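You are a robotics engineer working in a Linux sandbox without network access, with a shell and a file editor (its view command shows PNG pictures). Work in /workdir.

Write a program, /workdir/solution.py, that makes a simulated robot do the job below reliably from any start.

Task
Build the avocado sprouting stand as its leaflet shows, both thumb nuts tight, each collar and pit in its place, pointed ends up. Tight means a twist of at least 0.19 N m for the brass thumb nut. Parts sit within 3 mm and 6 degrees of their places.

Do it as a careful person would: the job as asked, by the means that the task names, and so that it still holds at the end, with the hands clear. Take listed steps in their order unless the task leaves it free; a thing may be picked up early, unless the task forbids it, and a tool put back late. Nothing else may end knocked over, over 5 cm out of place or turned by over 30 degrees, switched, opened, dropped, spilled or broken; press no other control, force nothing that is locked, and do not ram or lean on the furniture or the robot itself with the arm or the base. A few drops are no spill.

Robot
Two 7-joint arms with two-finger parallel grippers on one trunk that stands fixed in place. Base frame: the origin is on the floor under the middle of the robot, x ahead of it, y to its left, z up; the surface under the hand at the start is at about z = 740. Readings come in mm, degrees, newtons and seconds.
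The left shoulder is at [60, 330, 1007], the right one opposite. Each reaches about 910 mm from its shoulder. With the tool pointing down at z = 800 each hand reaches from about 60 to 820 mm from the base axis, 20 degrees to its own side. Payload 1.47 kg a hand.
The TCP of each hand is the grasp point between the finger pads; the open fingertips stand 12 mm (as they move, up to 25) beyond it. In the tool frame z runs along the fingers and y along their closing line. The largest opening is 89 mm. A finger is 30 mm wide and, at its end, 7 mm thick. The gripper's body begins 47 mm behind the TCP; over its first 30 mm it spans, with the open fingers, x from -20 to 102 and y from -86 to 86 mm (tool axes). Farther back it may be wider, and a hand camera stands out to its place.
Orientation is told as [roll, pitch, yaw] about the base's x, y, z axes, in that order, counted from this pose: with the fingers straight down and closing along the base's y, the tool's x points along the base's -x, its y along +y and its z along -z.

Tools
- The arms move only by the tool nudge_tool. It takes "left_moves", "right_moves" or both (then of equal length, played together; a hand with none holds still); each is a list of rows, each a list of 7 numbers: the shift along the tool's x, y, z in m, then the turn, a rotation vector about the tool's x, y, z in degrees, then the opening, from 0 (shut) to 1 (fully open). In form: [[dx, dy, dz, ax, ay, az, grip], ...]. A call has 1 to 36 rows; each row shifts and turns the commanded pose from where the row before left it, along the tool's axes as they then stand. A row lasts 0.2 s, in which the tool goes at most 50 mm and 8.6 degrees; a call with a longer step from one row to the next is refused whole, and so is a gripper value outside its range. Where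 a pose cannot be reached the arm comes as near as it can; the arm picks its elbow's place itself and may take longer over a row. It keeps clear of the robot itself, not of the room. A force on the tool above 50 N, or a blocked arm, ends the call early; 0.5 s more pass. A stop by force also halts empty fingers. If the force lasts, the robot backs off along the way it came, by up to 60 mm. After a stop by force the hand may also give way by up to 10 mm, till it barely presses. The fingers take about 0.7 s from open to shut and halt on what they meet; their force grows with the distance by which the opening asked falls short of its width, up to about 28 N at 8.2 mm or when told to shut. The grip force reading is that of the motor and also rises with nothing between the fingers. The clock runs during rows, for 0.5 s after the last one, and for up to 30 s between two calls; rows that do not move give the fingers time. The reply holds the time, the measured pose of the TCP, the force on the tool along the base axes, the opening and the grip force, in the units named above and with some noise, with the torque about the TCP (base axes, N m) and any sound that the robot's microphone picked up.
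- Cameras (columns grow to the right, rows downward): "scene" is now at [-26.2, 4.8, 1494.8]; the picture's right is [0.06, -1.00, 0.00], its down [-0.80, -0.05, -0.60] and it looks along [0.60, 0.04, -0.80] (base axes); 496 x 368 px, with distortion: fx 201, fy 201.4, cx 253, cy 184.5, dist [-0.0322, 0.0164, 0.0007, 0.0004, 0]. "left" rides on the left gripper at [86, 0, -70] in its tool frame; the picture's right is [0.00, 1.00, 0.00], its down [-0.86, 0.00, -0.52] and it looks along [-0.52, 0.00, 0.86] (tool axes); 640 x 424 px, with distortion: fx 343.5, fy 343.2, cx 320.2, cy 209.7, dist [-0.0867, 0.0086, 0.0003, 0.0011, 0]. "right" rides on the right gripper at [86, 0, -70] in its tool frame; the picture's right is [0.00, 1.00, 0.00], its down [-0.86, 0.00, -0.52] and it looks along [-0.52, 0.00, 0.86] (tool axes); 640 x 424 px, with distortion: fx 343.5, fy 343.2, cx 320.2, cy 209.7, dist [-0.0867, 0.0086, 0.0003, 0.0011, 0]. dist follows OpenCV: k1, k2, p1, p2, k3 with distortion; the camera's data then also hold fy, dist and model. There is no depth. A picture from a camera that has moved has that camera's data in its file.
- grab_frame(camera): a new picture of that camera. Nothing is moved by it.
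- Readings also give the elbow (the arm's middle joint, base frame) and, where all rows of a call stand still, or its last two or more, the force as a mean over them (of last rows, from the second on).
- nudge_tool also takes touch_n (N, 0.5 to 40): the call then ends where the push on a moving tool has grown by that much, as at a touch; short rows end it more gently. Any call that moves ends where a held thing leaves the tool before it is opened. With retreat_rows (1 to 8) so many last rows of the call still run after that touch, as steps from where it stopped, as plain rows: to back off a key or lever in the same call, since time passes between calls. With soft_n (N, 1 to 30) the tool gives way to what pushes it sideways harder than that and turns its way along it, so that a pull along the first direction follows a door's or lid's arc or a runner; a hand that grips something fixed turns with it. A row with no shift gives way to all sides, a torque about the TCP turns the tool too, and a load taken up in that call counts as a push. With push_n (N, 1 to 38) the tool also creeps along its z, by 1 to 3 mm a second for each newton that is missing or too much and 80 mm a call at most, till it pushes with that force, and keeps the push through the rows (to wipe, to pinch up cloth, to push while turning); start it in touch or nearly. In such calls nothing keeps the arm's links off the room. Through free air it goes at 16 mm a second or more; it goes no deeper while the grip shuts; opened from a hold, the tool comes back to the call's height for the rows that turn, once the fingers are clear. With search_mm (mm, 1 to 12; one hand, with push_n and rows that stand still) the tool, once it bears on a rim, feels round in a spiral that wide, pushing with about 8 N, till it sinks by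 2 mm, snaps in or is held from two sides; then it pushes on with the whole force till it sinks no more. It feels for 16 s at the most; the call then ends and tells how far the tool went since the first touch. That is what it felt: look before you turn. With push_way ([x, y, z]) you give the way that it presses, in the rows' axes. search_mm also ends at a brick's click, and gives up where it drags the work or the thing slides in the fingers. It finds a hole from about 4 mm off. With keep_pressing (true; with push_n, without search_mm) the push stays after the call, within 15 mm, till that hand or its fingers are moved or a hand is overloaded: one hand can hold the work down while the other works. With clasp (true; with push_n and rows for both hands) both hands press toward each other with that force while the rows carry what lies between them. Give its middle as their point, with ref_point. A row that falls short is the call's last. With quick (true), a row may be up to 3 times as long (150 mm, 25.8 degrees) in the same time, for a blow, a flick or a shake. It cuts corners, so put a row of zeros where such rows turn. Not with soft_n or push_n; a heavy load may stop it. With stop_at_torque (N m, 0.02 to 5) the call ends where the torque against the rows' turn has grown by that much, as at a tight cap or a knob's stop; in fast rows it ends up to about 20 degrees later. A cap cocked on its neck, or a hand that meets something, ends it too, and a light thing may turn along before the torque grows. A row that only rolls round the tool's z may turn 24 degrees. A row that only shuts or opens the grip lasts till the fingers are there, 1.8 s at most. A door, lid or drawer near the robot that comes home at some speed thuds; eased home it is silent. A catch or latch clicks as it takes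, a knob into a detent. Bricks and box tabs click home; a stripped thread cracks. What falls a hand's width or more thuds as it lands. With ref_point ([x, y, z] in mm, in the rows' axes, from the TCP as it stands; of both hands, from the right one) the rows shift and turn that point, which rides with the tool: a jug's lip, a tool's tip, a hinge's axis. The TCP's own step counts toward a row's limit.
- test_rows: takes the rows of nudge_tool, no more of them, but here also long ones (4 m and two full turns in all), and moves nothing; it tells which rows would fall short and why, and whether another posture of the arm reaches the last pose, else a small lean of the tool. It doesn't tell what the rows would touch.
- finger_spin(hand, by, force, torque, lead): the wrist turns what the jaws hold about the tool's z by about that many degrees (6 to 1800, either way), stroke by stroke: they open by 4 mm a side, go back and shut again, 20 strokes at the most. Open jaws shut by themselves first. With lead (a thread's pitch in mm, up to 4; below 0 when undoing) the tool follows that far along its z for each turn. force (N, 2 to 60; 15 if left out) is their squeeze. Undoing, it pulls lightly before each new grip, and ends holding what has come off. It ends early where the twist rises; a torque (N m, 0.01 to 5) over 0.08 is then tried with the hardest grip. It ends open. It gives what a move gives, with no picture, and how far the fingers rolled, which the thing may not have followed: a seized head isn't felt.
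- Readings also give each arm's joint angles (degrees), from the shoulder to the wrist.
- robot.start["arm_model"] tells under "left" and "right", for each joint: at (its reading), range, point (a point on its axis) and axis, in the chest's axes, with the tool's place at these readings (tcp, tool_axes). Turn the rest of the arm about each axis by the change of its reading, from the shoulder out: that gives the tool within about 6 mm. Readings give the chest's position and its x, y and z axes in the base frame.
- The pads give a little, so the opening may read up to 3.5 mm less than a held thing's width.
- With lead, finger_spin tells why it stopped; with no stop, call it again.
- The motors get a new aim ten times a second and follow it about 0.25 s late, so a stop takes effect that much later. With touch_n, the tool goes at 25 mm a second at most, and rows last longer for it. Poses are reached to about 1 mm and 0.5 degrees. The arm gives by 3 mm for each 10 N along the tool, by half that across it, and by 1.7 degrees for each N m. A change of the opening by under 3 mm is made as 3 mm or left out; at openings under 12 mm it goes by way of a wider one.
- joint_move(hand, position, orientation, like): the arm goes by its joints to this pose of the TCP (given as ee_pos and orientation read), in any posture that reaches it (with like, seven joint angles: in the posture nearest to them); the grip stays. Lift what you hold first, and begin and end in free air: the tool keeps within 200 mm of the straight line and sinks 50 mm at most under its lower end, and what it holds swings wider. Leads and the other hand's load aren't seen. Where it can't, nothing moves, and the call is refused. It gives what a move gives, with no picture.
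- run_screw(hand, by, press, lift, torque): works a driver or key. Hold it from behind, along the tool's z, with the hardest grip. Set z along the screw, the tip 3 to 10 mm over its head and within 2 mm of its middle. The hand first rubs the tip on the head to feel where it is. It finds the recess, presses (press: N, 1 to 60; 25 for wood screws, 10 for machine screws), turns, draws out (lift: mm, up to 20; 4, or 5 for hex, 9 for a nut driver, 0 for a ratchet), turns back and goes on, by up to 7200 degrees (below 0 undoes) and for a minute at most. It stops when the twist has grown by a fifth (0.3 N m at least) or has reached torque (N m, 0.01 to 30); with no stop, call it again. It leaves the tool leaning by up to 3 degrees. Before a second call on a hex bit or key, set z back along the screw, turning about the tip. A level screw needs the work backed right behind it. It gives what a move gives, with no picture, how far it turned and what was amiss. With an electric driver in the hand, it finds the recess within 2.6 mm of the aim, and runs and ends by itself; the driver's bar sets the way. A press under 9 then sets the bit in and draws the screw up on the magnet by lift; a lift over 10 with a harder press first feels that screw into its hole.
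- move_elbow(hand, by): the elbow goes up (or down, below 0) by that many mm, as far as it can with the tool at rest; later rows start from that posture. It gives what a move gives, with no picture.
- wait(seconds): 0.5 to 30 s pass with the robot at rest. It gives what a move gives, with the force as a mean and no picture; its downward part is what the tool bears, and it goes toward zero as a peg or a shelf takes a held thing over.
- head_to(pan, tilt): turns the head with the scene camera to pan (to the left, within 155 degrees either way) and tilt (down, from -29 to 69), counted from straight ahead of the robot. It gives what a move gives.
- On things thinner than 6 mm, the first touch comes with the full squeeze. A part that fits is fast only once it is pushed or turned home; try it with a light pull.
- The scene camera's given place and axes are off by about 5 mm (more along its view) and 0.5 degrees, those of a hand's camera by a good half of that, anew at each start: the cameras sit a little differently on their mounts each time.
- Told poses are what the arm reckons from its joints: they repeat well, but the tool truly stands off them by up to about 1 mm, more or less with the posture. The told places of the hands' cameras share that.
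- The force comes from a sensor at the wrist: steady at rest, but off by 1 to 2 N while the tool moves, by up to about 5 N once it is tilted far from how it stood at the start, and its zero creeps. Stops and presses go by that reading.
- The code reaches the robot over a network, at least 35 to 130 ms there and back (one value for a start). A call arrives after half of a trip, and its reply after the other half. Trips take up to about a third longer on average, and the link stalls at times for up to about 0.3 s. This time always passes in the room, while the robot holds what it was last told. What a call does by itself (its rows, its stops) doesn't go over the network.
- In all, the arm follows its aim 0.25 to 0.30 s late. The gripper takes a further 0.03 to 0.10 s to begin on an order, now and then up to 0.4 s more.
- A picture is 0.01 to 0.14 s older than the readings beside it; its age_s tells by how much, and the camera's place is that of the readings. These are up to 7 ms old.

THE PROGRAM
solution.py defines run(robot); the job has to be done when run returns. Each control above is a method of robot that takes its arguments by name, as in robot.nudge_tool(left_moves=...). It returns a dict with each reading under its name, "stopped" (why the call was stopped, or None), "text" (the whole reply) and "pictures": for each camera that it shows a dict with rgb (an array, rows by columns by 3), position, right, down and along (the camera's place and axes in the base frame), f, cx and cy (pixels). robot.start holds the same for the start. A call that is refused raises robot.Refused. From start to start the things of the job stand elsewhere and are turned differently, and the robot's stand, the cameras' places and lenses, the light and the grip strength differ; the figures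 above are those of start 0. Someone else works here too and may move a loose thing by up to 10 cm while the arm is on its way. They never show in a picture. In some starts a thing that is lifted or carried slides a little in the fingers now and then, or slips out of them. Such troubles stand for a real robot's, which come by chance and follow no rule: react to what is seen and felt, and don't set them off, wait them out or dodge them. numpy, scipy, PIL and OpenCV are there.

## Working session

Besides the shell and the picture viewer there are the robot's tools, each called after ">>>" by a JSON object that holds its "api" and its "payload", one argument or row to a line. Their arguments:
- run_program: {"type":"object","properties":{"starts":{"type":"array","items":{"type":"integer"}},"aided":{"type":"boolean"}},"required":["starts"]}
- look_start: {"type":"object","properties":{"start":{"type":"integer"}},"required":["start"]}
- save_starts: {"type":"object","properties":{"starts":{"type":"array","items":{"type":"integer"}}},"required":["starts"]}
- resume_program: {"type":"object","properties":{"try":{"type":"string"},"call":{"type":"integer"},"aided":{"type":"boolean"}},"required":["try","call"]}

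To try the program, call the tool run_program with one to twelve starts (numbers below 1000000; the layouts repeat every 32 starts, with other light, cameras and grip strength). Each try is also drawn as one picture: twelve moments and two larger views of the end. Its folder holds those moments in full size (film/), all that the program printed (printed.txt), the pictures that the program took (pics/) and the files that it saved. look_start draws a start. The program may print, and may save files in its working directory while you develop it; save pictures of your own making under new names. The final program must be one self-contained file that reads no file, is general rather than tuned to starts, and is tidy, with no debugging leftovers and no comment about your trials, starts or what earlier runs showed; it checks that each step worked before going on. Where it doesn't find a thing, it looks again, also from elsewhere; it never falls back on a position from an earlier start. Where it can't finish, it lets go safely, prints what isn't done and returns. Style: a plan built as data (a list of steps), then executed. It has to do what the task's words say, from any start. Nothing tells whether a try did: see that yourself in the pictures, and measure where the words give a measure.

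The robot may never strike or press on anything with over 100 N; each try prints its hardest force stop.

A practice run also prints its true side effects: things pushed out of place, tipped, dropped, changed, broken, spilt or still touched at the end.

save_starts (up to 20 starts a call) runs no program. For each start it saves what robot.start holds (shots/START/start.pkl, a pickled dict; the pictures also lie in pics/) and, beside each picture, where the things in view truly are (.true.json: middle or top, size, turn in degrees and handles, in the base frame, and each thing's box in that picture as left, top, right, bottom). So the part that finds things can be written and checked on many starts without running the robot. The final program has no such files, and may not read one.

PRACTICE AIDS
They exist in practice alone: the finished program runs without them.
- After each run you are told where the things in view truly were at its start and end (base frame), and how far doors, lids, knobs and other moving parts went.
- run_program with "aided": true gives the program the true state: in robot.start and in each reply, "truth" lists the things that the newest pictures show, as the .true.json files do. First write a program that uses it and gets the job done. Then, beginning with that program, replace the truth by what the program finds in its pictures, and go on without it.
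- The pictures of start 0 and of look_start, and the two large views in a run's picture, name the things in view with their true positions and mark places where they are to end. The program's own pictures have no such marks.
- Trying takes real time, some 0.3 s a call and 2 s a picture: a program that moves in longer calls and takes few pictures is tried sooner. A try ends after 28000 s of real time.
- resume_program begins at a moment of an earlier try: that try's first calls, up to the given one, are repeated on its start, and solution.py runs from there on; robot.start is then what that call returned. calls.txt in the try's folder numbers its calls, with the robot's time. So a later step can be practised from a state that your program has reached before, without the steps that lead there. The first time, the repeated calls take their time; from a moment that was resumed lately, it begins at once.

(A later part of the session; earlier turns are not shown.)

>>> {"api": "run_program", "payload": {
  "starts": [182,183,184,185,186,188,189,191],
  "aided": true
}}

```text
start 182: the program ran to its end; ended at 5037 s after 2252 calls; force stops 0; side effects: none; picture: runs/024_start182/film.png
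truly, at the start (base frame, mm): sprouting stand base middle [642.0, 65.0, 751.0], turned -95.0 degrees; stand post middle [651.0, 358.0, 791.0], turned -100.0 degrees; stand post middle [641.0, 303.0, 791.0], turned -100.0 degrees; vase rail middle [540.0, -208.0, 760.0], turned 4.0 degrees; glass vase middle [378.0, 197.0, 790.0], turned 135.0 degrees; white pit collar middle [591.0, -220.0, 749.0], turned -90.0 degrees; bare avocado pit middle [741.0, -185.0, 809.0], turned -90.0 degrees; glass vase middle [729.0, 362.0, 790.0], turned 123.0 degrees; teal pit collar middle [569.0, -131.0, 749.0], turned -96.0 degrees; sprouted avocado pit middle [741.0, -245.0, 807.0], turned -90.0 degrees; glass vase middle [740.0, 119.0, 790.0], turned -83.0 degrees; yellow pit collar middle [565.0, -298.0, 749.0], turned -167.0 degrees; leafy avocado pit middle [835.0, -231.0, 755.0], turned -25.0 degrees; bamboo stake middle [741.0, -280.0, 852.0], turned -90.0 degrees; brass thumb nut middle [537.0, 427.0, 748.0], turned -174.0 degrees; brass thumb nut middle [548.0, 329.0, 748.0], turned 58.0 degrees
truly, at the end (base frame, mm): sprouting stand base middle [641.0, 66.0, 751.0], turned -96.0 degrees; stand post middle [628.0, -63.0, 793.0], turned -99.0 degrees; stand post middle [654.0, 195.0, 793.0], turned 172.0 degrees; vase rail middle [640.0, 65.0, 824.0], turned -96.0 degrees; glass vase middle [648.0, 143.0, 806.0], turned 102.0 degrees; white pit collar middle [648.0, 142.0, 857.0], turned -64.0 degrees; bare avocado pit middle [648.0, 142.0, 874.0], turned -4.0 degrees; glass vase middle [640.0, 65.0, 806.0], turned 97.0 degrees; teal pit collar middle [569.0, -131.0, 749.0], turned -96.0 degrees; sprouted avocado pit middle [741.0, -284.0, 807.0], turned -90.0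 degrees; glass vase middle [641.0, 65.0, 906.0], turned -119.0 degrees; yellow pit collar middle [565.0, -298.0, 749.0], turned -167.0 degrees; leafy avocado pit middle [835.0, -231.0, 755.0], turned -25.0 degrees; bamboo stake middle [658.0, 25.0, 846.0], turned 5.0 degrees; brass thumb nut middle [628.0, -63.0, 837.0], turned -32.0 degrees; brass thumb nut middle [654.0, 195.0, 837.0], turned 81.0 degrees
truly, parts that move: brown carton left bottom flap turns from 90 (shut) to 0 (open) degrees: 0 at the start, 0 to 0 on the way, 0 at the end
GAVEUP 6 the part is nowhere in sight
GAVEUP 7 the part is nowhere in sight
The stand is built.

start 183: the program ran to its end; ended at 2798 s after 1068 calls; force stops 0; side effects: none; picture: runs/024_start183/film.png
truly, at the start (base frame, mm): sprouting stand base middle [636.0, 91.0, 751.0], turned -91.0 degrees; stand post middle [416.0, 262.0, 791.0], turned -94.0 degrees; stand post middle [412.0, 206.0, 791.0], turned -94.0 degrees; vase rail middle [511.0, -198.0, 757.0], turned 155.0 degrees; glass vase middle [737.0, 134.0, 790.0], turned -134.0 degrees; white pit collar middle [586.0, -191.0, 749.0], turned -80.0 degrees; bare avocado pit middle [728.0, -198.0, 809.0], turned -97.0 degrees; glass vase middle [563.0, 482.0, 790.0], turned 79.0 degrees; teal pit collar middle [734.0, 48.0, 749.0], turned 107.0 degrees; sprouted avocado pit middle [720.0, -257.0, 807.0], turned -97.0 degrees; glass vase middle [748.0, 337.0, 790.0], turned 42.0 degrees; yellow pit collar middle [521.0, -117.0, 749.0], turned -80.0 degrees; leafy avocado pit middle [561.0, -92.0, 757.0], turned 79.0 degrees; bamboo stake middle [716.0, -293.0, 852.0], turned -97.0 degrees; brass thumb nut middle [408.0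, 367.0, 748.0], turned -93.0 degrees; brass thumb nut middle [565.0, 274.0, 748.0], turned 26.0 degrees
truly, at the end (base frame, mm): sprouting stand base middle [636.0, 91.0, 751.0], turned -91.0 degrees; stand post middle [416.0, 262.0, 791.0], turned -94.0 degrees; stand post middle [412.0, 206.0, 791.0], turned -94.0 degrees; vase rail middle [511.0, -198.0, 757.0], turned 155.0 degrees; glass vase middle [737.0, 134.0, 790.0], turned -134.0 degrees; white pit collar middle [586.0, -191.0, 749.0], turned -80.0 degrees; bare avocado pit middle [728.0, -198.0, 809.0], turned -97.0 degrees; glass vase middle [563.0, 482.0, 790.0], turned 79.0 degrees; teal pit collar middle [734.0, 48.0, 749.0], turned 107.0 degrees; sprouted avocado pit middle [720.0, -257.0, 807.0], turned -97.0 degrees; glass vase middle [748.0, 337.0, 790.0], turned 42.0 degrees; yellow pit collar middle [521.0, -117.0, 749.0], turned -80.0 degrees; leafy avocado pit middle [561.0, -92.0, 757.0], turned 79.0 degrees; bamboo stake middle [716.0, -293.0, 852.0], turned -97.0 degrees; brass thumb nut middle [408.0, 367.0, 748.0], turned -93.0 degrees; brass thumb nut middle [565.0, 274.0, 748.0], turned 26.0 degrees
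truly, parts that move: brown carton left bottom flap turns from 90 (shut) to 0 (open) degrees: 0 at the start, 0 to 0 on the way, 0 at the end
GAVEUP 0 no hand can get at the part
GAVEUP 1 no hand can get at the part
The stand is built.

start 184: the program ran to its end; ended at 1814 s after 754 calls; force stops 0; side effects: none; picture: runs/024_start184/film.png
truly, at the start (base frame, mm): sprouting stand base middle [646.0, 40.0, 751.0], turned -90.0 degrees; stand post middle [568.0, 358.0, 791.0], turned -103.0 degrees; stand post middle [555.0, 303.0, 791.0], turned -103.0 degrees; vase rail middle [542.0, -7.0, 762.0], turned 84.0 degrees; glass vase middle [807.0, 319.0, 790.0], turned 62.0 degrees; white pit collar middle [512.0, -300.0, 749.0], turned -35.0 degrees; bare avocado pit middle [718.0, -234.0, 809.0], turned -91.0 degrees; glass vase middle [704.0, 360.0, 790.0], turned 17.0 degrees; teal pit collar middle [742.0, -29.0, 749.0], turned -15.0 degrees; sprouted avocado pit middle [717.0, -294.0, 807.0], turned -91.0 degrees; glass vase middle [735.0, 145.0, 790.0], turned 136.0 degrees; yellow pit collar middle [612.0, -207.0, 749.0], turned -92.0 degrees; leafy avocado pit middle [428.0, -45.0, 755.0], turned -168.0 degrees; bamboo stake middle [717.0, -330.0, 852.0], turned -91.0 degrees; brass thumb nut middle [663.0, 279.0, 748.0], turned -94.0 degrees; brass thumb nut middle [383.0, 183.0, 748.0], turned 106.0 degrees
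truly, at the end (base frame, mm): sprouting stand base middle [633.0, 46.0, 751.0], turned -92.0 degrees; stand post middle [637.0, 176.0, 793.0], turned 176.0 degrees; stand post middle [630.0, -84.0, 793.0], turned -94.0 degrees; vase rail middle [634.0, 46.0, 824.0], turned -91.0 degrees; glass vase middle [713.0, 42.0, 763.0], turned 9.0 degrees; white pit collar middle [637.0, 124.0, 857.0], turned -5.0 degrees; bare avocado pit middle [637.0, 124.0, 874.0], turned -91.0 degrees; glass vase middle [636.0, 124.0, 806.0], turned -47.0 degrees; teal pit collar middle [634.0, 46.0, 857.0], turned -17.0 degrees; sprouted avocado pit middle [634.0, 46.0, 871.0], turned -93.0 degrees; glass vase middle [634.0, 46.0, 806.0], turned 105.0 degrees; yellow pit collar middle [612.0, -207.0, 749.0], turned -92.0 degrees; leafy avocado pit middle [428.0, -45.0, 755.0], turned -168.0 degrees; bamboo stake middle [654.0, 7.0, 846.0], turned -127.0 degrees; brass thumb nut middle [630.0, -84.0, 837.0], turned 140.0 degrees; brass thumb nut middle [637.0, 176.0, 837.0], turned 103.0 degrees
truly, parts that move: brown carton left bottom flap turns from 90 (shut) to 0 (open) degrees: 0 at the start, 0 to 0 on the way, 0 at the end; brown carton left wall turns from 90 (shut) to 0 (open) degrees: 2 at the start, 2 to 2 on the way, 2 at the end
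GAVEUP 7 no hand can get at the part
The stand is built.

start 185: the program ran to its end; ended at 1390 s after 568 calls; force stops 0; side effects: none; picture: runs/024_start185/film.png
truly, at the start (base frame, mm): sprouting stand base middle [646.0, -10.0, 751.0], turned -90.0 degrees; stand post middle [521.0, 259.0, 791.0], turned -76.0 degrees; stand post middle [534.0, 205.0, 791.0], turned -76.0 degrees; vase rail middle [442.0, -132.0, 762.0], turned -140.0 degrees; glass vase middle [624.0, 228.0, 790.0], turned 6.0 degrees; white pit collar middle [644.0, -298.0, 749.0], turned 98.0 degrees; bare avocado pit middle [741.0, -285.0, 809.0], turned -90.0 degrees; glass vase middle [536.0, 343.0, 790.0], turned -109.0 degrees; teal pit collar middle [407.0, -117.0, 749.0], turned 68.0 degrees; sprouted avocado pit middle [741.0, -345.0, 807.0], turned -90.0 degrees; glass vase middle [402.0, 202.0, 790.0], turned -141.0 degrees; yellow pit collar middle [439.0, -235.0, 749.0], turned -66.0 degrees; leafy avocado pit middle [656.0, -213.0, 755.0], turned 135.0 degrees; bamboo stake middle [741.0, -380.0, 852.0], turned -90.0 degrees; brass thumb nut middle [433.0, 299.0, 748.0], turned 33.0 degrees; brass thumb nut middle [405.0, 25.0, 748.0], turned -164.0 degrees
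truly, at the end (base frame, mm): sprouting stand base middle [646.0, -9.0, 751.0], turned -90.0 degrees; stand post middle [646.0, 121.0, 793.0], turned -2.0 degrees; stand post middle [646.0, -139.0, 793.0], turned 177.0 degrees; vase rail middle [646.0, -9.0, 824.0], turned -90.0 degrees; glass vase middle [646.0, -87.0, 806.0], turned -39.0 degrees; white pit collar middle [646.0, 69.0, 857.0], turned 174.0 degrees; bare avocado pit middle [646.0, 69.0, 874.0], turned -88.0 degrees; glass vase middle [646.0, -10.0, 806.0], turned -153.0 degrees; teal pit collar middle [646.0, -9.0, 857.0], turned 82.0 degrees; sprouted avocado pit middle [646.0, -9.0, 871.0], turned 1.0 degrees; glass vase middle [646.0, 68.0, 806.0], turned 174.0 degrees; yellow pit collar middle [647.0, -87.0, 857.0], turned -35.0 degrees; leafy avocado pit middle [647.0, -85.0, 893.0], turned 77.0 degrees; bamboo stake middle [667.0, -48.0, 846.0], turned 114.0 degrees; brass thumb nut middle [646.0, -139.0, 837.0], turned -12.0 degrees; brass thumb nut middle [646.0, 121.0, 837.0], turned -149.0 degrees
The stand is built.

start 186: the program ran to its end; ended at 3676 s after 1710 calls; force stops 0; side effects: sprouter stake on the floor; picture: runs/024_start186/film.png
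truly, at the start (base frame, mm): sprouting stand base middle [658.0, -44.0, 751.0], turned -99.0 degrees; stand post middle [518.0, 217.0, 791.0], turned -90.0 degrees; stand post middle [518.0, 161.0, 791.0], turned -90.0 degrees; vase rail middle [530.0, -63.0, 762.0], turned -91.0 degrees; glass vase middle [686.0, 266.0, 790.0], turned -110.0 degrees; white pit collar middle [841.0, -333.0, 749.0], turned 71.0 degrees; bare avocado pit middle [746.0, -320.0, 809.0], turned -87.0 degrees; glass vase middle [445.0, 133.0, 790.0], turned 179.0 degrees; teal pit collar middle [660.0, -286.0, 749.0], turned -66.0 degrees; sprouted avocado pit middle [749.0, -380.0, 807.0], turned -87.0 degrees; glass vase middle [397.0, -13.0, 790.0], turned -166.0 degrees; yellow pit collar middle [488.0, -282.0, 749.0], turned -103.0 degrees; leafy avocado pit middle [395.0, -235.0, 758.0], turned 29.0 degrees; bamboo stake middle [751.0, -416.0, 852.0], turned -87.0 degrees; brass thumb nut middle [366.0, 278.0, 748.0], turned -117.0 degrees; brass thumb nut middle [681.0, 149.0, 748.0], turned 139.0 degrees
truly, at the end (base frame, mm): sprouting stand base middle [656.0, -43.0, 751.0], turned -100.0 degrees; stand post middle [678.0, 85.0, 793.0], turned -12.0 degrees; stand post middle [634.0, -171.0, 793.0], turned -102.0 degrees; vase rail middle [657.0, -43.0, 824.0], turned -100.0 degrees; glass vase middle [656.0, -43.0, 806.0], turned -160.0 degrees; white pit collar middle [859.0, -152.0, 751.0], turned 171.0 degrees; bare avocado pit middle [746.0, -320.0, 809.0], turned -87.0 degrees; glass vase middle [644.0, -120.0, 806.0], turned 64.0 degrees; teal pit collar middle [656.0, -43.0, 857.0], turned -113.0 degrees; sprouted avocado pit middle [656.0, -44.0, 871.0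], turned -6.0 degrees; glass vase middle [670.0, 34.0, 806.0], turned 169.0 degrees; yellow pit collar middle [647.0, -122.0, 865.0], turned 177.0 degrees; leafy avocado pit middle [491.0, -500.0, 755.0], turned -110.0 degrees; bamboo stake middle [677.0, -463.0, 3.0], turned -73.0 degrees; brass thumb nut middle [678.0, 85.0, 837.0], turned -145.0 degrees; brass thumb nut middle [634.0, -171.0, 837.0], turned 77.0 degrees
GAVEUP 8 no hand can get at the part
GAVEUP 13 the part does not go into its place
GAVEUP 14 the part is nowhere in sight
The stand is built.

start 188: the program ran to its end; ended at 1628 s after 672 calls; force stops 0; side effects: none; picture: runs/024_start188/film.png
truly, at the start (base frame, mm): sprouting stand base middle [634.0, 32.0, 751.0], turned -89.0 degrees; stand post middle [573.0, 368.0, 791.0], turned -107.0 degrees; stand post middle [556.0, 315.0, 791.0], turned -107.0 degrees; vase rail middle [456.0, -66.0, 758.0], turned -55.0 degrees; glass vase middle [303.0, 257.0, 790.0], turned -23.0 degrees; white pit collar middle [453.0, -283.0, 749.0], turned -38.0 degrees; bare avocado pit middle [744.0, -225.0, 809.0], turned -92.0 degrees; glass vase middle [419.0, 141.0, 790.0], turned 176.0 degrees; teal pit collar middle [632.0, -179.0, 749.0], turned -62.0 degrees; sprouted avocado pit middle [742.0, -285.0, 807.0], turned -92.0 degrees; glass vase middle [657.0, 364.0, 790.0], turned -68.0 degrees; yellow pit collar middle [547.0, -197.0, 749.0], turned -86.0 degrees; leafy avocado pit middle [750.0, -36.0, 755.0], turned 13.0 degrees; bamboo stake middle [741.0, -321.0, 852.0], turned -92.0 degrees; brass thumb nut middle [448.0, 203.0, 748.0], turned -166.0 degrees; brass thumb nut middle [419.0, 301.0, 748.0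], turned -69.0 degrees
truly, at the end (base frame, mm): sprouting stand base middle [633.0, 31.0, 751.0], turned -88.0 degrees; stand post middle [637.0, -99.0, 793.0], turned -91.0 degrees; stand post middle [629.0, 161.0, 793.0], turned 179.0 degrees; vase rail middle [633.0, 31.0, 824.0], turned -88.0 degrees; glass vase middle [630.0, 108.0, 806.0], turned -69.0 degrees; white pit collar middle [630.0, 109.0, 857.0], turned -5.0 degrees; bare avocado pit middle [630.0, 109.0, 874.0], turned -90.0 degrees; glass vase middle [635.0, -47.0, 806.0], turned -111.0 degrees; teal pit collar middle [633.0, 31.0, 857.0], turned -60.0 degrees; sprouted avocado pit middle [633.0, 31.0, 871.0], turned 45.0 degrees; glass vase middle [633.0, 31.0, 806.0], turned -112.0 degrees; yellow pit collar middle [634.0, -46.0, 857.0], turned -54.0 degrees; leafy avocado pit middle [634.0, -45.0, 893.0], turned 104.0 degrees; bamboo stake middle [655.0, -7.0, 846.0], turned -140.0 degrees; brass thumb nut middle [629.0, 161.0, 837.0], turned 106.0 degrees; brass thumb nut middle [637.0, -99.0, 837.0], turned -33.0 degrees
The stand is built.

start 189: the program ran to its end; ended at 2397 s after 998 calls; force stops 0; side effects: none; picture: runs/024_start189/film.png
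truly, at the start (base frame, mm): sprouting stand base middle [629.0, -12.0, 751.0], turned -90.0 degrees; stand post middle [530.0, 282.0, 791.0], turned -54.0 degrees; stand post middle [563.0, 237.0, 791.0], turned -54.0 degrees; vase rail middle [435.0, -153.0, 748.0], turned 66.0 degrees; glass vase middle [730.0, -82.0, 790.0], turned 7.0 degrees; white pit collar middle [521.0, -391.0, 749.0], turned 110.0 degrees; bare avocado pit middle [723.0, -290.0, 809.0], turned -84.0 degrees; glass vase middle [708.0, 411.0, 790.0], turned 67.0 degrees; teal pit collar middle [388.0, -55.0, 749.0], turned 45.0 degrees; sprouted avocado pit middle [729.0, -350.0, 807.0], turned -84.0 degrees; glass vase middle [644.0, 201.0, 790.0], turned 18.0 degrees; yellow pit collar middle [604.0, -254.0, 749.0], turned 7.0 degrees; leafy avocado pit middle [824.0, -327.0, 755.0], turned -150.0 degrees; bamboo stake middle [733.0, -385.0, 852.0], turned -84.0 degrees; brass thumb nut middle [709.0, 154.0, 748.0], turned 17.0 degrees; brass thumb nut middle [715.0, 294.0, 748.0], turned -96.0 degrees
truly, at the end (base frame, mm): sprouting stand base middle [629.0, -11.0, 751.0], turned -90.0 degrees; stand post middle [628.0, -141.0, 793.0], turned -93.0 degrees; stand post middle [629.0, 118.0, 793.0], turned -93.0 degrees; vase rail middle [629.0, -11.0, 824.0], turned -90.0 degrees; glass vase middle [629.0, -89.0, 806.0], turned 52.0 degrees; white pit collar middle [630.0, 67.0, 857.0], turned 153.0 degrees; bare avocado pit middle [629.0, 67.0, 874.0], turned -98.0 degrees; glass vase middle [630.0, -12.0, 806.0], turned 37.0 degrees; teal pit collar middle [630.0, -12.0, 857.0], turned 39.0 degrees; sprouted avocado pit middle [630.0, -12.0, 871.0], turned -50.0 degrees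; glass vase middle [630.0, 67.0, 806.0], turned -27.0 degrees; yellow pit collar middle [629.0, -89.0, 857.0], turned 36.0 degrees; leafy avocado pit middle [629.0, -87.0, 893.0], turned 118.0 degrees; bamboo stake middle [650.0, -50.0, 846.0], turned -23.0 degrees; brass thumb nut middle [628.0, -141.0, 837.0], turned -44.0 degrees; brass thumb nut middle [629.0, 118.0, 837.0], turned -132.0 degrees
The stand is built.

start 191: the program ran to its end; ended at 1582 s after 676 calls; force stops 0; side effects: none; picture: runs/024_start191/film.png
truly, at the start (base frame, mm): sprouting stand base middle [646.0, 190.0, 751.0], turned -90.0 degrees; stand post middle [525.0, 447.0, 791.0], turned -75.0 degrees; stand post middle [539.0, 393.0, 791.0], turned -75.0 degrees; vase rail middle [488.0, 57.0, 761.0], turned 110.0 degrees; glass vase middle [346.0, 472.0, 790.0], turned 60.0 degrees; white pit collar middle [622.0, -160.0, 749.0], turned -43.0 degrees; bare avocado pit middle [741.0, -85.0, 809.0], turned -90.0 degrees; glass vase middle [352.0, 239.0, 790.0], turned 75.0 degrees; teal pit collar middle [649.0, -24.0, 749.0], turned -99.0 degrees; sprouted avocado pit middle [741.0, -145.0, 807.0], turned -90.0 degrees; glass vase middle [725.0, 448.0, 790.0], turned -143.0 degrees; yellow pit collar middle [742.0, 84.0, 749.0], turned -178.0 degrees; leafy avocado pit middle [829.0, -214.0, 755.0], turned 8.0 degrees; bamboo stake middle [741.0, -180.0, 852.0], turned -90.0 degrees; brass thumb nut middle [428.0, 534.0, 748.0], turned -167.0 degrees; brass thumb nut middle [739.0, 320.0, 748.0], turned -93.0 degrees
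truly, at the end (base frame, mm): sprouting stand base middle [638.0, 192.0, 751.0], turned -87.0 degrees; stand post middle [630.0, 322.0, 793.0], turned -89.0 degrees; stand post middle [645.0, 63.0, 793.0], turned 91.0 degrees; vase rail middle [638.0, 192.0, 825.0], turned -87.0 degrees; glass vase middle [638.0, 192.0, 806.0], turned -11.0 degrees; white pit collar middle [634.0, 270.0, 857.0], turned -24.0 degrees; bare avocado pit middle [635.0, 270.0, 874.0], turned -42.0 degrees; glass vase middle [634.0, 270.0, 806.0], turned 34.0 degrees; teal pit collar middle [638.0, 193.0, 857.0], turned 174.0 degrees; sprouted avocado pit middle [638.0, 193.0, 871.0], turned -45.0 degrees; glass vase middle [643.0, 115.0, 806.0], turned 146.0 degrees; yellow pit collar middle [644.0, 115.0, 857.0], turned 110.0 degrees; leafy avocado pit middle [644.0, 116.0, 893.0], turned 94.0 degrees; bamboo stake middle [753.0, 145.0, 743.0], turned -151.0 degrees; brass thumb nut middle [630.0, 322.0, 837.0], turned 153.0 degrees; brass thumb nut middle [645.0, 63.0, 837.0], turned 173.0 degrees
truly, parts that move: brown carton left bottom flap turns from 90 (shut) to 0 (open) degrees: 0 at the start, 0 to 0 on the way, 0 at the end
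GAVEUP 14 there is no free way for the hand
GAVEUP 11 there is no free way for the hand
GAVEUP 12 there is no free way for the hand
GAVEUP 13 there is no free way for the hand
The stand is built.
```

```bash
cd /workdir; python dev/sum.py 024 | cut -c1-900
```

```text
== 024_start182 L22 step14 END t5037 cpu 718 pics 868 GAVEUP 6 the part is nowhere in sight | GAVEUP 7 the part is n 
   pecks POST2 POST1 STAK1 
    exT/t0; 3:fingers did not close on part; exT/t0; 3:DROP; exT/t180; 3:nut does not get tight; exT/t0; 4:relay NUT; exT/t180; 4:relay NUT; exT/t180; 4:relay NUT; exT/t0; 5:DROP; exT/t0; 6:DROP; exT/t0; exF/t0; 6:part is not where it was seen; exF/t0; 6:part is nowhere in sight; exF/t0; 6:part is nowhere in sight; exF/t0; 6:part is nowhere in sight; exF/t0; exF/t0; 6:part is nowhere in sight; exF/t0; exF/t0; 6:part is nowhere in sight; exF/t0; 6:part is nowhere in sight; exF/t0; 6:part is nowhere in sight; exF/t0; 6:part is nowhere in sight; 6:part is nowhere in sight; 6:GAVEUP; exF/t0; 7:part is nowhere in sight; exF/t0; 7:part is nowhere in sight; exF/t0; 7:part is nowhere in sight; exF/t0; exF/t0; 7:part is nowhere in sight; exF/t0; exF/t0; 7:part is nowhere in sight; exF/t0; exF/t0; exF/t0; 7:part is nowhere in sight; exF/t0; 7:part is nowhere in sight; exF/t0; 7:part is nowhere in 
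    bare(-76,-1,874)t4 sprou(338,136,807)t0 leafy(275,224,755)t93 bambo(39,21,846)t0
== 024_start183 L23 step1 END t2798 cpu 626 pics 446 GAVEUP 0 no hand can get at the part | GAVEUP 1 no hand can ge 
   pecks  
    exF/t26; exF/t0; exF/t0; exT/t0; exT/t0; exF/t0; exF/t0; exF/t0; exF/t0; exF/t0; 0:no hand can get at part; exT/t0; exF/t0; exF/t0; exT/t0; 0:no hand can get at part; exT/t0; exT/t0; exF/t0; exF/t0; 0:no hand can get at part; exT/t0; exF/t0; exF/t0; exF/t0; exF/t0; exF/t0; 0:no hand can get at part; exT/t0; exF/t0; exF/t0; exF/t0; 0:no hand can get at part; exT/t0; exF/t0; exF/t0; exT/t0; 0:part is not where it was seen; exF/t0; exF/t0; exT/t0; 0:no hand can get at part; exT/t0; exT/t0; exF/t0; exF/t0; 0:no hand can get at part; exT/t0; exT/t0; exF/t0; exF/t0; exF/t0; 0:no hand can get at part; 0:no hand can get at part; 0:GAVEUP; exT/t0; exT/t0; exF/t0; exF/t0; exF/t0; 1:no hand can get at part; exT/t0; exT/t0; exF/t0; exF/t0; 1:part is not where it was seen; exF/t0; exF/t0; exT/t0; 1:no hand can get at part; exT/t0; exT/t0; exF/t0; exF/t0; 1:no hand can get at part; exT/t0; exT/t0;
    bare(287,97,809)t0 sprou(346,90,807)t0 leafy(184,-72,757)t89 bambo(383,87,852)t0
== 024_start184 L24 step14 END t1814 cpu 197 pics 263 GAVEUP 7 no hand can get at the part | The stand is built. 
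   pecks VASE1 
    4:relay NUT; 5:DROP; exT/t0; 7:DROP; exT/t90; 7:no hand can get at part; exT/t90; 7:no hand can get at part; exT/t90; 7:no hand can get at part; exT/t90; 7:no hand can get at part; exT/t90; 7:no hand can get at part; exT/t90; 7:no hand can get at part; exT/t90; 7:no hand can get at part; exT/t90; 7:no hand can get at part; 7:no hand can get at part; 7:GAVEUP; exT/t90; 9:no hand can get at part; exT/t0; 9:relay BASE; exT/t90; 11:DROP; exT/t68; exT/t0; exT/t0; 12:DROP; exT/t8; exT/t1; 12:sits2; 12:part does not sit right; 14:part is not where it was seen; exT/t1; 14:DROP; exF/t97; exT/t97; 14:relay STAKE; 14:part is not where it was seen; exF/t97; exT/t97; 14:relay STAKE; exT/t90
    bare(-78,1,874)t1 sprou(-0,1,871)t1 leafy(98,-202,755)t93 bambo(38,22,846)t0
== 024_start185 L25 step14 END t1390 cpu 106 pics 176 The stand is built. 
   pecks VASE1 VASE3 
    1:DROP; exT/t90; 1:relay RAIL; 1:relay POST; exT/t90; 1:sits1; 4:relay NUT; 4:sits1; 6:sits1; 13:relay leafy; 13:DROP; exT/t93; 13:part has shifted; 13:part has shifted; 14:DROP; exT/t90; 14:relay STAKE; exT/t90
    bare(-78,0,874)t1 sprou(0,0,871)t1 leafy(76,1,893)t1 bambo(39,21,846)t0
== 024_start186 L26 step14 END t3676 cpu 498 pics 617 GAVEUP 8 no hand can get at the part | GAVEUP 13 the part does 
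   pecks POST4 POST6 NUT1 VASE5 VASE5 
    4:relay NUT; 5:DROP; exT/t90; 6:DROP; exT/t0; 8:DROP; exF/t175; exF/t175; exT/t175; 8:no hand can get at part; exT/t175; 8:no hand can get at part; exT/t175; 8:no hand can get at part; exT/t175; 8:no hand can get at part; exT/t175; 8:no hand can get at part; exT/t175; 8:no hand can get at part; exT/t175; 8:no hand can get at part; exT/t175; 8:no hand can get at part; 8:no hand can get at part; 8:GAVEUP; exT/t175; 9:DROP; exT/t180; 9:relay teal; exT/t180; 9:relay teal; exT/t0; 10:DROP; exT/t158; 13:part has shifted; 13:DROP; exT/t90; 13:part does not go into its place; exT/t90; 13:part does not go into its place; exT/t90; 13:part does not go into its place; exT/t90; 13:part does not go into its place; exT/t90; 13:part does not go into its place; exT/t90; 13:part does not go into its place; exT/t90; 13:part does not go into its place; exT/t90; 13:part does not go into its place; 13:par
    bare(257,137,809)t0 sprou(1,0,871)t4 leafy(479,-83,755)t90
== 024_start188 L28 step14 END t1628 cpu 151 pics 221 The stand is built. 
   pecks POST3 STAK1 
    2:DROP; exT/t0; 3:DROP; exT/t180; 3:sits1; 4:relay NUT; exT/t90; 4:relay NUT; exT/t0; 5:DROP; exT/t0; 6:DROP; exT/t90; 7:DROP; exT/t90; 7:sits1; 12:sits2; 12:part does not sit right; 13:relay leafy; exT/t93; 14:DROP; exT/t2
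    bare(-78,-0,874)t0 sprou(0,0,871)t3 leafy(76,-2,893)t2 bambo(39,21,846)t0
== 024_start189 L29 step14 END t2397 cpu 278 pics 351 The stand is built. 
   pecks POST1 VASE1 VASE1 STAK1 
    2:DROP; exT/t2; 3:sits1; 4:relay NUT; 12:hand met something on way down; exT/t0; exT/t90; 12:DROP; exF/t53; exT/t53; 12:sits2; 12:part does not sit right; 13:relay leafy; 13:DROP; exT/t93; 13:relay leafy; exT/t92; 14:relay RACK; exT/t90; 14:part is not where it was seen; exF/t90; exT/t90; 14:part is not where it was seen; exF/t90; exF/t90; exF/t90; 14:part is nowhere in sight; exF/t90; exF/t90; 14:part is nowhere in sight; exF/t90; exT/t90; 14:relay STAKE; 14:DROP; exF/t92; exT/t92
    bare(-78,0,874)t2 sprou(1,1,871)t2 leafy(76,-0,893)t5 bambo(39,21,846)t0
== 024_start191 L31 step13 END t1574 cpu 149 pics 227 GAVEUP 14 there is no free way for the hand | GAVEUP 11 there  
   pecks RAIL1 VASE1 
    0:DROP; exT/t90; 1:DROP; exT/t90; 2:DROP; exT/t6; 3:sits1; 5:DROP; exT/t0; 10:DROP; exT/t0; 12:DROP; exF/t24; exT/t2; exT/t24; 13:relay leafy; exT/t92; 14:DROP; exF/t90; exT/t90; 14:relay BASE; 14:there is no free way for hand; 14:there is no free way for hand; 14:there is no free way for hand; 14:there is no free way for hand; 14:there is no free way for hand; 14:there is no free way for hand; 14:there is no free way for hand; 14:there is no free way for hand; 14:there is no free way for hand; 14:GAVEUP; 14:there is no free way for hand; 11:there is no free way for hand; 11:there is no free way for hand; 11:there is no free way for hand; 11:there is no free way for hand; 11:there is no free way for hand; 11:there is no free way for hand; 11:there is no free way for hand; 11:there is no free way for hand; 11:there is no free way for hand; 11:GAVEUP; 11:there is no free way for hand; 
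    bare(-78,1,874)t2 sprou(-1,0,871)t3 leafy(76,2,893)t1 bambo(53,112,743)t90
```

```bash
cd /workdir; ls runs; wc -l src/*; cat dev/build.sh
```

```text
002_start1
004_start1
005_start1
006_start1
007_start33
007_start34
008_start34
008_start35
008_start39
008_start41
008_start42
008_start48
008_start50
008_start55
011_start2
012_start2
012_start4
012_start5
014_start64
014_start67
014_start70
014_start71
015_start36
015_start40
015_start45
015_start46
015_start47
015_start51
015_start53
015_start54
015_start61
017_start100
017_start96
018_start101
018_start103
018_start104
018_start105
018_start107
018_start109
018_start110
018_start114
018_start118
018_start97
018_start98
018_start99
019_start131
019_start135
019_start140
019_start141
019_start155
019_start158
020_start166
020_start169
020_start174
020_start175
020_start176
020_start177
020_start178
020_start179
021_start166
021_start169
021_start174
021_start175
021_start176
021_start178
021_start180
021_start181
022_start178
023_start178
024_start182
024_start183
024_start184
024_start185
024_start186
024_start188
024_start189
024_start191
    12 src/00_head.py
    40 src/05_sizes.py
   119 src/10_geometry.py
   254 src/20_picture.py
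    47 src/25_colour.py
   199 src/30_models.py
    47 src/35_calibration.py
   270 src/40_finding.py
   173 src/50_hand.py
   240 src/60_scene.py
   375 src/70_planning.py
   204 src/75_looking.py
   323 src/80_building.py
    50 src/90_plan.py
  2353 total
#!/bin/bash
# build.sh [dev [extra python]]
cd /workdir; python - "$@" <<'P'
import glob,sys
parts=[open(f).read().strip('\n') for f in sorted(glob.glob('src/*.py'))]
s=parts[0]+'\n\n'+'\n\n\n'.join(parts[1:])+'\n'
if len(sys.argv)>1: s+=open('dev/tail.py').read()+'\n'+'\n'.join(sys.argv[2:])+'\n'
compile(s,'solution.py','exec'); open('solution.py','w').write(s); print(len(s.splitlines()),'lines')
P
```

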